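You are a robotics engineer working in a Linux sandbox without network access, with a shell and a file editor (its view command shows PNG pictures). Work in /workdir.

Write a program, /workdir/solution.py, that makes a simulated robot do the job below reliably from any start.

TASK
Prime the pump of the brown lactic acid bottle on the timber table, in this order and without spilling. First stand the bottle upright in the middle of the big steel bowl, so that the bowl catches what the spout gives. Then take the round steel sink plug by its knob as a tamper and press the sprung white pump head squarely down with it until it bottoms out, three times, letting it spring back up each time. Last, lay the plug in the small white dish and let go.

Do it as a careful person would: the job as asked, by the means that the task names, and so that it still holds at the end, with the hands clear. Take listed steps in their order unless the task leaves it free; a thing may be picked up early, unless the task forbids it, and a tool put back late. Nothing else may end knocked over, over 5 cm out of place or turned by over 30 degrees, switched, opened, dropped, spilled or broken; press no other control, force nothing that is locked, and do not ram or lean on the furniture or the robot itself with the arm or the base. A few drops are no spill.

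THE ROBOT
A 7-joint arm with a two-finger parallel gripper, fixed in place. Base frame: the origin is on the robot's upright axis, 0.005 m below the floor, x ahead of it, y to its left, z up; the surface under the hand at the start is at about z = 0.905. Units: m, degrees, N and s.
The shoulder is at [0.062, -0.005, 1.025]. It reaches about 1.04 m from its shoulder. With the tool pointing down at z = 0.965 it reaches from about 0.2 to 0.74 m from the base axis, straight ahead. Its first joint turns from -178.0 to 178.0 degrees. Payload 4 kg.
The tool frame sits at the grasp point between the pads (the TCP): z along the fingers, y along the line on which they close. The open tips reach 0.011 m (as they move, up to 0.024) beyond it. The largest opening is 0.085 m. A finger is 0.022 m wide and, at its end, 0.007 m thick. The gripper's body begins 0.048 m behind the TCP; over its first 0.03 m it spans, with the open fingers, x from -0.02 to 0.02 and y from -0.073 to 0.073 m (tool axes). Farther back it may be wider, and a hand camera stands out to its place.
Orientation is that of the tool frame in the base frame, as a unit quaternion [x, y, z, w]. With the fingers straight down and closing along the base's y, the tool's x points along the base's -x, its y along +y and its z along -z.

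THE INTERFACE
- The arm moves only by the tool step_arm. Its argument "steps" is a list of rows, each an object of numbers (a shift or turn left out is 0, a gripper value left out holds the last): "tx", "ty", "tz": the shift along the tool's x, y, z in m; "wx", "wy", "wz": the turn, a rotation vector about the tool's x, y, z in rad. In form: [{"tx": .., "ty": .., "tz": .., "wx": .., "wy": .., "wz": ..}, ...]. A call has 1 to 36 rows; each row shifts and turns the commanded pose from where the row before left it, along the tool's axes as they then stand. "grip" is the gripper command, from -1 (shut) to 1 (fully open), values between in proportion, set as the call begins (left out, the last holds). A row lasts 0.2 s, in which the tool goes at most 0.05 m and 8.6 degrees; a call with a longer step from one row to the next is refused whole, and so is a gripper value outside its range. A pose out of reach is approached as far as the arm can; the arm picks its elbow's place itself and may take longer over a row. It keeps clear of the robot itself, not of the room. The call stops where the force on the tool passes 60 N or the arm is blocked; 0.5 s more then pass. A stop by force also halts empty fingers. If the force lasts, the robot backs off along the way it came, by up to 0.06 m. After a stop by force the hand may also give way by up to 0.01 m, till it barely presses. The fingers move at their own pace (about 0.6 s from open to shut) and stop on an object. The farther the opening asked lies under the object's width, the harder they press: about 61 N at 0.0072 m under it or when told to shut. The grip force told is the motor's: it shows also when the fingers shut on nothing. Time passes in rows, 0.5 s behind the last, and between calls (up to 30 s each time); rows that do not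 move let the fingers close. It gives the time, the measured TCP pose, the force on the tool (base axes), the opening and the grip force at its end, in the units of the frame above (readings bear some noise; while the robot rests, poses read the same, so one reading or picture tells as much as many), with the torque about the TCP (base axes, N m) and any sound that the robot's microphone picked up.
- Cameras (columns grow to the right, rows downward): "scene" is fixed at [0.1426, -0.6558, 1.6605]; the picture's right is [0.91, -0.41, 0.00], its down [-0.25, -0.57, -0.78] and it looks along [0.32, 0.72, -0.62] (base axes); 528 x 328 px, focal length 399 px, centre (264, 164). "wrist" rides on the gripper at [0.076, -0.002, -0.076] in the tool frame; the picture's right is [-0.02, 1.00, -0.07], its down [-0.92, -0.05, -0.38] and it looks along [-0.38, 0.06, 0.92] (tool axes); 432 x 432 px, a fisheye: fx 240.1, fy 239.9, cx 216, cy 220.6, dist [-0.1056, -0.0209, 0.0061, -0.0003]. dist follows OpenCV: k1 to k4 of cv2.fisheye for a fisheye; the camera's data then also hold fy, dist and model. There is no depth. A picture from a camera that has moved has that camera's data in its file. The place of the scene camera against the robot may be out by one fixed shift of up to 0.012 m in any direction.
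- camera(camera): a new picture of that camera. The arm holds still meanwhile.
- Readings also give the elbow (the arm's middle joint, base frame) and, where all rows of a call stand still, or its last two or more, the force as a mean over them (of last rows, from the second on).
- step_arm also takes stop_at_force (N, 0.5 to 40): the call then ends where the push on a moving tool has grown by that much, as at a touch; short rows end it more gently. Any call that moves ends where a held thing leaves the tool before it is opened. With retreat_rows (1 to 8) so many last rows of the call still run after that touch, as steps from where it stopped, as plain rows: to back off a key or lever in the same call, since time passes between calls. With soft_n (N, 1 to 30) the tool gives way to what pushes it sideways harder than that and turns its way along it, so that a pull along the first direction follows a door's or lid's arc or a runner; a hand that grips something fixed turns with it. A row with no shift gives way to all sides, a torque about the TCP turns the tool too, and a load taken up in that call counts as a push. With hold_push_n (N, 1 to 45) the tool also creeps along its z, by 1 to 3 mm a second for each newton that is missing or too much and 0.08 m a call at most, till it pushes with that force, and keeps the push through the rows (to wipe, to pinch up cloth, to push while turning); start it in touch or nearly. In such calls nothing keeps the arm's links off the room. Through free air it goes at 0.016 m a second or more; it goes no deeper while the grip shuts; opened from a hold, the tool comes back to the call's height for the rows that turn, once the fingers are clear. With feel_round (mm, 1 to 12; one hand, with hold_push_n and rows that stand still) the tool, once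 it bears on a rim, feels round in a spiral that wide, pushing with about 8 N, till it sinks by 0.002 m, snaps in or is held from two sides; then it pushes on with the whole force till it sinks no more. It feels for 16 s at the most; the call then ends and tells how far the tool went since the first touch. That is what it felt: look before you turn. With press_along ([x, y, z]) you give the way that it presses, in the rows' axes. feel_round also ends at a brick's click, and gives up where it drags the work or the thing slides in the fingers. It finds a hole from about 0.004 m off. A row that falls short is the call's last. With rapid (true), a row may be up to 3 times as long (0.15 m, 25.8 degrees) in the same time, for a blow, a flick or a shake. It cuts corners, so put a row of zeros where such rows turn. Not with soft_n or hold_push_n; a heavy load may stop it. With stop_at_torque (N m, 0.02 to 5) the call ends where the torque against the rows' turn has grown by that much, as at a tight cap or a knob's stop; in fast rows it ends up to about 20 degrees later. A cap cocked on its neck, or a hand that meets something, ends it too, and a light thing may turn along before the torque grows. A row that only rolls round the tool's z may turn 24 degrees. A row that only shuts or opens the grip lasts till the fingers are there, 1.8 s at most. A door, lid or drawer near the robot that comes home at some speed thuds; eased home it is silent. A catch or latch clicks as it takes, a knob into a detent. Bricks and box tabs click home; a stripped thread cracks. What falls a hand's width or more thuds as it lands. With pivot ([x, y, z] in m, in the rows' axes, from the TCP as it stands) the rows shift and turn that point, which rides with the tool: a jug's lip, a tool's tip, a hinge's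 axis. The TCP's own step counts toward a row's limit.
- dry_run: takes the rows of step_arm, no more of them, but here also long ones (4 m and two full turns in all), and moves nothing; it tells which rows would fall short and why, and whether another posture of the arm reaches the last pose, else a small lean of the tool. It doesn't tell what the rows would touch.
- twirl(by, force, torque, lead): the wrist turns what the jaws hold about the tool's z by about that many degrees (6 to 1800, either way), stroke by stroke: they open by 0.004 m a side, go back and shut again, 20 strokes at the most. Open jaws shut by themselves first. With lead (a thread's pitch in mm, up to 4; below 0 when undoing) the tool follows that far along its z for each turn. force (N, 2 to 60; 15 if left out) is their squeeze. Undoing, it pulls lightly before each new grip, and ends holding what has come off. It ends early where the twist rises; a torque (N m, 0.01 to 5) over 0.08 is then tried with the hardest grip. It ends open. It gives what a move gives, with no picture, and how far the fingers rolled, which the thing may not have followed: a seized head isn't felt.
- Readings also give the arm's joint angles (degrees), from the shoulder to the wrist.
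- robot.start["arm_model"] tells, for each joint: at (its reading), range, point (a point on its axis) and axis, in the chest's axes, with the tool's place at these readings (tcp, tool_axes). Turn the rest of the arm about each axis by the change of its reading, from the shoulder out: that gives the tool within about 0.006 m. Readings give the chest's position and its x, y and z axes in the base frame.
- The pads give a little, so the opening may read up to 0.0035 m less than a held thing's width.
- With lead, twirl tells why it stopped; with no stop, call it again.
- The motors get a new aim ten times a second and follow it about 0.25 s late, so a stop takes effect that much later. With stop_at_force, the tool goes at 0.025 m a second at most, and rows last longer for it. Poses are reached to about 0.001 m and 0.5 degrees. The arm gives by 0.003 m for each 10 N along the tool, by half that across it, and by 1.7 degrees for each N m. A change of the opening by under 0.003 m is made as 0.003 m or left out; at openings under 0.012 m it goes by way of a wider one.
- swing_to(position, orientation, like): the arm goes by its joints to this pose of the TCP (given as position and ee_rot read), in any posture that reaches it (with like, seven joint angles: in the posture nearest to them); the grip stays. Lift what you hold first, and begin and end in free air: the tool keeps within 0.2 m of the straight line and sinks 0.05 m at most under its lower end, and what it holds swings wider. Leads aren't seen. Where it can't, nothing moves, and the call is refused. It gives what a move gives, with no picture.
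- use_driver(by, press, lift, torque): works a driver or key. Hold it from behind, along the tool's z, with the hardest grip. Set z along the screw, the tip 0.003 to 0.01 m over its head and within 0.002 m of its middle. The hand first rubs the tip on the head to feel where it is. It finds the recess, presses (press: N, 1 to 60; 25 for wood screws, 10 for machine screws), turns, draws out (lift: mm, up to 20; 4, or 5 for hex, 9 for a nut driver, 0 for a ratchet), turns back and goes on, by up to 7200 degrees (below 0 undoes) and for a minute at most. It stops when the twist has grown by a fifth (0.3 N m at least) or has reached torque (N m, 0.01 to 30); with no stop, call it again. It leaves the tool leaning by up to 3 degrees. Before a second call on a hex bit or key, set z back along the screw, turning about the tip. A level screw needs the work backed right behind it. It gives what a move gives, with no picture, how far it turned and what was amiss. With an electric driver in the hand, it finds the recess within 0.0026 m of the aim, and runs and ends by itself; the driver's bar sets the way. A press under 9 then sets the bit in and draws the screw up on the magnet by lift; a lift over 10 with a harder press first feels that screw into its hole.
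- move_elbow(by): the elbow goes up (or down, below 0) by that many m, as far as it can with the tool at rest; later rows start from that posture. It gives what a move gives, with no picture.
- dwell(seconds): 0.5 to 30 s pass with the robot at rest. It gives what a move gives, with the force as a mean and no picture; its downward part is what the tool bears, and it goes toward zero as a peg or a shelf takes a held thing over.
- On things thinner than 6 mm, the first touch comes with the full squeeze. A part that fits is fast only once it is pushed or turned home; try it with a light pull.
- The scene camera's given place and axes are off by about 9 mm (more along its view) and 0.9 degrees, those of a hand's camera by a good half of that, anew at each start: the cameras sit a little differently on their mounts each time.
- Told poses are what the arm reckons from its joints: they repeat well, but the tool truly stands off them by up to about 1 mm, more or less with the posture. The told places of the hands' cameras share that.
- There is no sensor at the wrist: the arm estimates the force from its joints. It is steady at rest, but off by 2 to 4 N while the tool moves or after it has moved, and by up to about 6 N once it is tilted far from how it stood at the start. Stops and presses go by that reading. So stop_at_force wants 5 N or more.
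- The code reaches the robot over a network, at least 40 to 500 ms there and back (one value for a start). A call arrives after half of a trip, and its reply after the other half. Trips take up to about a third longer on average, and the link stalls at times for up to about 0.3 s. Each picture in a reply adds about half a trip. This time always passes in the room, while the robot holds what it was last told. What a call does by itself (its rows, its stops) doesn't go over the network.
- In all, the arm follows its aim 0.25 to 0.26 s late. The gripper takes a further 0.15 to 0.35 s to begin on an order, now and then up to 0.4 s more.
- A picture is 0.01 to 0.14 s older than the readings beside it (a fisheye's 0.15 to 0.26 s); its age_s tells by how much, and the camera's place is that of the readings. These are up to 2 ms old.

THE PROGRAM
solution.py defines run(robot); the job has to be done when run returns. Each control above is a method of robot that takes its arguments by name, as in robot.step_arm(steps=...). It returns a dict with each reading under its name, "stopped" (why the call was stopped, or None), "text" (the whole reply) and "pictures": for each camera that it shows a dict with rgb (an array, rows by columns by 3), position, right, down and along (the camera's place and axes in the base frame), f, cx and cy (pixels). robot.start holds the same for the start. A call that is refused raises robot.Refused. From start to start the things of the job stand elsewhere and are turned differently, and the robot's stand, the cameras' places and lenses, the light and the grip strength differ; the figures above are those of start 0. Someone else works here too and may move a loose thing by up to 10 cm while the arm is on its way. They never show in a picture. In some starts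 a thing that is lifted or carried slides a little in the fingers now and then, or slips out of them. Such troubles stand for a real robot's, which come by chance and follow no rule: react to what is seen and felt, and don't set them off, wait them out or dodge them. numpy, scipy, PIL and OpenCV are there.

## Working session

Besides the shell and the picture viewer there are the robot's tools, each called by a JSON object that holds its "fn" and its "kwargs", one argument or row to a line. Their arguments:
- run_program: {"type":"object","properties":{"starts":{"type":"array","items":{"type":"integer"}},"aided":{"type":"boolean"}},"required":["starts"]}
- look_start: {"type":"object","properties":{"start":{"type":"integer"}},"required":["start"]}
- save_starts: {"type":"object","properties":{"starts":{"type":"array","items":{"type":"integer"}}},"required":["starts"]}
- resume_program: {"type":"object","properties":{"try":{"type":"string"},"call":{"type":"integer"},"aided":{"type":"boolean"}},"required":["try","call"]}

Start 0 reads:
clock: 0.0
position: [0.4027, 0.223, 1.2215]
ee_rot: [0.0, 1.0, 0.0, 0.001]
wrist_force: [0.0, 0.0, 0.0]
ft_torque: [0.0, 0.0, 0.0]
opening: 0.0853
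gripper_force: 0.1
joint angles: [26.6, 15.6, -10.0, 55.9, 2.8, 108.5, 144.7]
elbow: [0.163, 0.045, 1.4301]
chest position: [0.0001, 0.0001, 1.0248]
chest axes: [[1.0, -0.0004, 0.0], [0.0004, 1.0, 0.0], [0.0, 0.0, 1.0]]
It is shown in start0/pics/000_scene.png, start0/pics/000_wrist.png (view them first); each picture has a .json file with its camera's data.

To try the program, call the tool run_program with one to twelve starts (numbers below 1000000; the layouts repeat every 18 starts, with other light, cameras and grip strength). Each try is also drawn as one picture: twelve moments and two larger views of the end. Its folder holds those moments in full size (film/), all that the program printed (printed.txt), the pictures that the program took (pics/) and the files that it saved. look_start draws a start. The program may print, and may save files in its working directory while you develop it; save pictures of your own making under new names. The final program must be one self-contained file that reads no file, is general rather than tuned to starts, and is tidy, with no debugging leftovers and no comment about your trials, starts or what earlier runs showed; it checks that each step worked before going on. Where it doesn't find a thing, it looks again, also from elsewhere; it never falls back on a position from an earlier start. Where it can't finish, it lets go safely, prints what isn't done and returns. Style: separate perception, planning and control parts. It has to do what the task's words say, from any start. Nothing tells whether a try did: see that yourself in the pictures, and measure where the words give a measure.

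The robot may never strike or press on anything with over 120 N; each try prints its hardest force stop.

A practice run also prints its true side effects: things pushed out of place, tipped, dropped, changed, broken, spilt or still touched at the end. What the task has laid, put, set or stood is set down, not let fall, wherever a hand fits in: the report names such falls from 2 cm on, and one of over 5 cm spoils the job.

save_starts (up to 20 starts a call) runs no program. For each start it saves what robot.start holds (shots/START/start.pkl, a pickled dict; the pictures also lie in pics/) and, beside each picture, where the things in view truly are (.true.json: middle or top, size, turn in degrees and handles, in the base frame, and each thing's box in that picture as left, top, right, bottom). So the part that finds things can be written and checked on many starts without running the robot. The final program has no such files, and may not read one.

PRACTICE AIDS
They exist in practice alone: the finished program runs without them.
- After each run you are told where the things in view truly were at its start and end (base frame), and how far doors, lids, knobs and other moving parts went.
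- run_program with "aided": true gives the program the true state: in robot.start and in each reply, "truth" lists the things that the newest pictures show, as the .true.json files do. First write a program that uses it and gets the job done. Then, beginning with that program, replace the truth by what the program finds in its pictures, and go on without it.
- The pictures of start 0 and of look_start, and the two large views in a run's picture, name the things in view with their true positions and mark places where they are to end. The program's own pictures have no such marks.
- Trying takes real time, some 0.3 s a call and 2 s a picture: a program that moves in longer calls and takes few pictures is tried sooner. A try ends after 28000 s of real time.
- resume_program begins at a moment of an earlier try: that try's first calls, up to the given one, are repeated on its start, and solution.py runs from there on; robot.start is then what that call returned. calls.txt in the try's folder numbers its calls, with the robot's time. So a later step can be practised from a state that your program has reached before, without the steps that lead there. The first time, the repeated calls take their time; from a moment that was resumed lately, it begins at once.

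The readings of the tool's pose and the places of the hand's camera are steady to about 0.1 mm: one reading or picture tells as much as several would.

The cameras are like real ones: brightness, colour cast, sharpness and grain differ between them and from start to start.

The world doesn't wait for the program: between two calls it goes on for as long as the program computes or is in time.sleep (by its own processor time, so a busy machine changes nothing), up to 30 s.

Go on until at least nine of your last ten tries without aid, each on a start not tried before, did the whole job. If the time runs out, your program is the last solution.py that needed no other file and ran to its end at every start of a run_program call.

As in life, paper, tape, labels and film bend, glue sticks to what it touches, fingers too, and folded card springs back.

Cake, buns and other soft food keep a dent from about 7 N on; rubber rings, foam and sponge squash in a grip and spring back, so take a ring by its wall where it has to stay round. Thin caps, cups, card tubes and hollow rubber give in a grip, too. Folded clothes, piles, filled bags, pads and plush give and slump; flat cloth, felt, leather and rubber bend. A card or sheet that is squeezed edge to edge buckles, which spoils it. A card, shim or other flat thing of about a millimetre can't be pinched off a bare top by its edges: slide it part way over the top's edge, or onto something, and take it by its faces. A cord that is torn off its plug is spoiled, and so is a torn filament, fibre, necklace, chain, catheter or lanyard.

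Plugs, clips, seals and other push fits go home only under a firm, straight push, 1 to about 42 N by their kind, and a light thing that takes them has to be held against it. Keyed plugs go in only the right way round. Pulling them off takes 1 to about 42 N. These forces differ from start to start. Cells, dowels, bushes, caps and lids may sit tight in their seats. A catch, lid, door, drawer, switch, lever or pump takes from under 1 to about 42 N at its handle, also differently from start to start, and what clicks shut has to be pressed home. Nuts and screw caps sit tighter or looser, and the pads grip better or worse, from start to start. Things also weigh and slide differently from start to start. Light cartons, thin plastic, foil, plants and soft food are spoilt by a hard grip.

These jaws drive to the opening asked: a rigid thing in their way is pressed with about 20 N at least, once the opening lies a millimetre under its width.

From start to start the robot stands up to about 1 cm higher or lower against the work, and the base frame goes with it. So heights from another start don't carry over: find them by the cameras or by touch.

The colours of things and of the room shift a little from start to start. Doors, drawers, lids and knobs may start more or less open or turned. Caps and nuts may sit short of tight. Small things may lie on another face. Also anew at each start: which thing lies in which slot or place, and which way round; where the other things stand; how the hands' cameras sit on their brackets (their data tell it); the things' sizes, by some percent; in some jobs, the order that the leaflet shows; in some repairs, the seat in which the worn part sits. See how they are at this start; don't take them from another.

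```bash
cd /workdir; ls -laR . | head -50; cat start0/pics/*.json; nproc; python3 -c "import cv2, scipy, numpy; print(cv2.__version__, scipy.__version__, numpy.__version__)"; pip list 2>/dev/null
```

```text
.:
total 16
drwxr-xr-x  4 agent agent 4096 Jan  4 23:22 .
drwxr-xr-x 22 root  root  4096 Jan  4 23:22 ..
drwxr-xr-x  2 agent agent 4096 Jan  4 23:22 pics
drwxr-xr-x  3 agent agent 4096 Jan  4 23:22 start0

./pics:
total 8
drwxr-xr-x 2 agent agent 4096 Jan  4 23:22 .
drwxr-xr-x 4 agent agent 4096 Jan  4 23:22 ..

./start0:
total 12
drwxr-xr-x 3 agent agent 4096 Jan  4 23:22 .
drwxr-xr-x 4 agent agent 4096 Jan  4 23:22 ..
drwxr-xr-x 2 agent agent 4096 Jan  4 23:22 pics

./start0/pics:
total 552
drwxr-xr-x 2 agent agent   4096 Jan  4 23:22 .
drwxr-xr-x 3 agent agent   4096 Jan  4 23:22 ..
-rw-r--r-- 1 agent agent    198 Jan  1  1970 000_scene.json
-rw-r--r-- 1 agent agent 275552 Jan  1  1970 000_scene.png
-rw-r--r-- 1 agent agent    273 Jan  1  1970 000_wrist.json
-rw-r--r-- 1 agent agent 266352 Jan  1  1970 000_wrist.png
{"position": [0.1426, -0.6558, 1.6605], "right": [0.9141, -0.4055, 0.0], "down": [-0.2513, -0.5665, -0.7848], "along": [0.3183, 0.7174, -0.6197], "f": 398.6, "cx": 264.0, "cy": 164.0, "age_s": 0.02}{"position": [0.3265, 0.2213, 1.2977], "right": [0.0184, 0.9972, 0.0715], "down": [0.924, -0.0443, 0.3799], "along": [0.382, 0.059, -0.9222], "f": 240.1, "cx": 216.0, "cy": 220.6, "fy": 239.9, "dist": [-0.1056, -0.0209, 0.0061, -0.0003], "model": "fisheye", "age_s": 0.228}2
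4.12.0 1.16.1 2.3.5
```

View /workdir/start0/pics/000_scene.png

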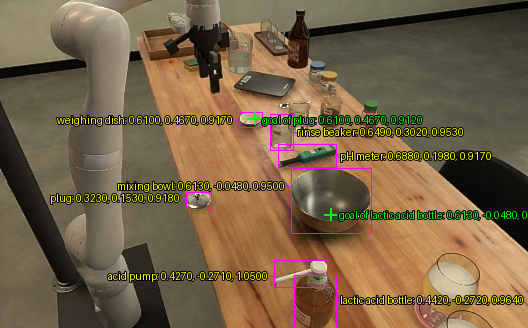

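View /workdir/start0/pics/000_wrist.png

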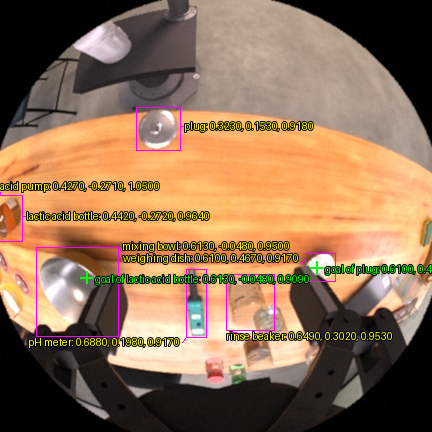

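{"fn": "save_starts", "kwargs": {
  "starts": [0,1,2,3,4,5,6,7,8,9,10,11,12,13,14,15,16,17]
}}

```text
shots/0: start.pkl, pics/000_scene.true.json, pics/000_wrist.true.json
shots/1: start.pkl, pics/000_scene.true.json, pics/000_wrist.true.json
shots/2: start.pkl, pics/000_scene.true.json, pics/000_wrist.true.json
shots/3: start.pkl, pics/000_scene.true.json, pics/000_wrist.true.json
shots/4: start.pkl, pics/000_scene.true.json, pics/000_wrist.true.json
shots/5: start.pkl, pics/000_scene.true.json, pics/000_wrist.true.json
shots/6: start.pkl, pics/000_scene.true.json, pics/000_wrist.true.json
shots/7: start.pkl, pics/000_scene.true.json, pics/000_wrist.true.json
shots/8: start.pkl, pics/000_scene.true.json, pics/000_wrist.true.json
shots/9: start.pkl, pics/000_scene.true.json, pics/000_wrist.true.json
shots/10: start.pkl, pics/000_scene.true.json, pics/000_wrist.true.json
shots/11: start.pkl, pics/000_scene.true.json, pics/000_wrist.true.json
shots/12: start.pkl, pics/000_scene.true.json, pics/000_wrist.true.json
shots/13: start.pkl, pics/000_scene.true.json, pics/000_wrist.true.json
shots/14: start.pkl, pics/000_scene.true.json, pics/000_wrist.true.json
shots/15: start.pkl, pics/000_scene.true.json, pics/000_wrist.true.json
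shots/16: start.pkl, pics/000_scene.true.json, pics/000_wrist.true.json
shots/17: start.pkl, pics/000_scene.true.json, pics/000_wrist.true.json
```

```bash
cd /workdir; ls -R shots/0; cat shots/0/pics/*.true.json; python3 -c "
import pickle
d=pickle.load(open('shots/0/start.pkl','rb'))
for k,v in d.items():
    if k=='pictures':
        for c,p in v.items(): print(c,{a:(b if a!='rgb' else b.shape) for a,b in p.items()})
    else: print(k,v)
"
```

```text
shots/0:
pics
start.pkl

shots/0/pics:
000_scene.json
000_scene.png
000_scene.true.json
000_wrist.json
000_wrist.png
000_wrist.true.json
{"time_s": 0.0, "things": [{"name": "lactic acid bottle", "centre": [0.442, -0.272, 0.964], "size": [0.08, 0.08, 0.119], "yaw": -95.0, "tilt": 0, "foot_top_z": [0.905, 1.024], "box": [294, 275, 336, 328]}, {"name": "kitchen bowl", "top": [0.613, -0.048, 0.909], "size": [0.073, 0.073], "yaw": -148.0}, {"name": "plug", "centre": [0.323, 0.153, 0.918], "size": [0.068, 0.068, 0.027], "yaw": 89.0, "tilt": 0, "foot_top_z": [0.905, 0.932], "handles": [[0.323, 0.153, 0.927]], "box": [186, 192, 211, 209]}, {"name": "acid pump", "centre": [0.427, -0.271, 1.05], "handles": [[0.442, -0.272, 1.06]], "moves": "slides", "axis": [0.0, 0.0, -1.0], "now": -0.0, "shut_open": [0.0, 0.013], "box": [274, 260, 327, 287]}, {"name": "weighing dish", "centre": [0.61, 0.467, 0.917], "size": [0.08, 0.08, 0.024], "yaw": -13.0, "tilt": 0, "foot_top_z": [0.905, 0.928], "box": [239, 112, 262, 127]}, {"name": "rinse beaker", "centre": [0.649, 0.302, 0.953], "size": [0.075, 0.075, 0.096], "yaw": -119.0, "tilt": 0, "foot_top_z": [0.905, 1.0], "box": [270, 114, 293, 150]}, {"name": "pH meter", "centre": [0.688, 0.198, 0.917], "size": [0.198, 0.034, 0.024], "yaw": -180.0, "tilt": 0, "foot_top_z": [0.905, 0.929], "box": [278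, 144, 336, 167]}, {"name": "mixing bowl", "centre": [0.613, -0.048, 0.95], "size": [0.2, 0.2, 0.091], "yaw": -148.0, "tilt": 0, "foot_top_z": [0.905, 0.996], "box": [291, 168, 371, 233]}]}{"time_s": 0.0, "things": [{"name": "lactic acid bottle", "centre": [0.442, -0.272, 0.964], "size": [0.08, 0.08, 0.119], "yaw": -95.0, "tilt": 0, "foot_top_z": [0.905, 1.024], "box": [-6, 195, 22, 241]}, {"name": "kitchen bowl", "top": [0.613, -0.048, 0.909], "size": [0.073, 0.073], "yaw": -148.0}, {"name": "plug", "centre": [0.323, 0.153, 0.918], "size": [0.068, 0.068, 0.027], "yaw": 89.0, "tilt": 0, "foot_top_z": [0.905, 0.932], "handles": [[0.323, 0.153, 0.927]], "box": [136, 107, 180, 150]}, {"name": "acid pump", "centre": [0.427, -0.271, 1.05], "handles": [[0.442, -0.272, 1.06]], "moves": "slides", "axis": [0.0, 0.0, -1.0], "now": -0.0, "shut_open": [0.0, 0.013], "box": [-13, 219, -6, 243]}, {"name": "weighing dish", "centre": [0.61, 0.467, 0.917], "size": [0.08, 0.08, 0.024], "yaw": -13.0, "tilt": 0, "foot_top_z": [0.905, 0.928], "box": [305, 253, 335, 281]}, {"name": "rinse beaker", "centre": [0.649, 0.302, 0.953], "size": [0.075, 0.075, 0.096], "yaw": -119.0, "tilt": 0, "foot_top_z": [0.905, 1.0], "box": [226, 274, 274, 330]}, {"name": "pH meter", "centre": [0.688, 0.198, 0.917], "size": [0.198, 0.034, 0.024], "yaw": -180.0, "tilt": 0, "foot_top_z": [0.905, 0.929], "box": [186, 269, 206, 337]}, {"name": "mixing bowl", "centre": [0.613, -0.048, 0.95], "size": [0.2, 0.2, 0.091], "yaw": -148.0, "tilt": 0, "foot_top_z": [0.905, 0.996], "box": [36, 247, 118, 336]}]}stopped None
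text clock: 0.0
position: [0.4027, 0.223, 1.2215]
ee_rot: [0.0, 1.0, 0.0, 0.001]
wrist_force: [0.0, 0.0, 0.0]
ft_torque: [0.0, 0.0, 0.0]
opening: 0.0853
gripper_force: 0.1
joint angles: [26.6, 15.6, -10.0, 55.9, 2.8, 108.5, 144.7]
elbow: [0.163, 0.045, 1.4301]
chest position: [0.0001, 0.0001, 1.0248]
chest axes: [[1.0, -0.0004, 0.0], [0.0004, 1.0, 0.0], [0.0, 0.0, 1.0]]
clock 0.0
position [0.4027, 0.223, 1.2215]
ee_rot [0.0, 1.0, 0.0, 0.001]
wrist_force [0.0, 0.0, 0.0]
ft_torque [0.0, 0.0, 0.0]
opening 0.0853
gripper_force 0.1
joint angles [26.6, 15.6, -10.0, 55.9, 2.8, 108.5, 144.7]
elbow [0.163, 0.045, 1.4301]
chest position [0.0001, 0.0001, 1.0248]
chest axes [[1.0, -0.0004, 0.0], [0.0004, 1.0, 0.0], [0.0, 0.0, 1.0]]
scene {'position': array([ 0.1426, -0.6558,  1.6605]), 'right': array([ 0.9141, -0.4055,  0.    ]), 'down': array([-0.2513, -0.5665, -0.7848]), 'along': array([ 0.3183,  0.7174, -0.6197]), 'f': 398.6, 'cx': 264.0, 'cy': 164.0, 'age_s': 0.02, 'rgb': (328, 528, 3)}
wrist {'position': array([0.3265, 0.2213, 1.2977]), 'right': array([0.0184, 0.9972, 0.0715]), 'down': array([ 0.924 , -0.0443,  0.3799]), 'along': array([ 0.382 ,  0.059 , -0.9222]), 'f': 240.1, 'cx': 216.0, 'cy': 220.6, 'fy': 239.9, 'dist': array([-0.1056, -0.0209,  0.0061, -0.0003]), 'model': 'fisheye', 'age_s': 0.228, 'rgb': (432, 432, 3)}
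arm_model {'at': [26.57, 15.63, -10.0, 55.93, 2.84, 108.55, 144.69], 'range': [[-175.0, 175.0], [-126.0, 126.0], [-175.0, 175.0], [2.0, 145.0], [-175.0, 175.0], [-117.0, 117.0], [-175.0, 175.0]], 'point': [[0.06, 0.0, -0.1284], [0.0624, -0.0048, 0.0], [0.116, 0.0148, 0.2026], [0.1629, 0.0453, 0.4055], [0.3203, 0.1646, 0.4724], [0.4021, 0.2228, 0.5063], [0.4023, 0.223, 0.3388]], 'axis': [[0.0, 0.0, 1.0], [-0.4473, 0.8944, 0.0], [-0.241, -0.1205, -0.963], [-0.59, 0.806, 0.0468], [-0.7733, -0.5476, -0.3196], [-0.5778, 0.8162, -0.0001], [-0.0013, -0.0008, 1.0]], 'slides': [False, False, False, False, False, False, False], 'tcp': [0.4025, 0.2231, 0.1968], 'tool_axes': [[-1.0, 0.0002, -0.0013], [0.0002, 1.0, 0.0008], [0.0013, 0.0008, -1.0]]}
```

```bash
cd /workdir; mkdir -p dev; python3 -c "
import pickle,numpy as np,cv2
S=[];W=[]
for i in range(18):
    d=pickle.load(open(f'shots/{i}/start.pkl','rb'))
    a=d['pictures']['scene']['rgb'][...,::-1].copy();cv2.putText(a,str(i),(5,20),0,.7,(0,255,0),2);S.append(a)
    a=d['pictures']['wrist']['rgb'][...,::-1].copy();cv2.putText(a,str(i),(5,20),0,.7,(0,255,0),2);W.append(a)
for k in range(2):
    cv2.imwrite(f'dev/sc{k}.png',np.vstack([np.hstack(S[9*k+3*r:9*k+3*r+3]) for r in range(3)]))
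    cv2.imwrite(f'dev/wr{k}.png',np.vstack([np.hstack(W[9*k+3*r:9*k+3*r+3]) for r in range(3)]))
"
```

```text
(no output)
```

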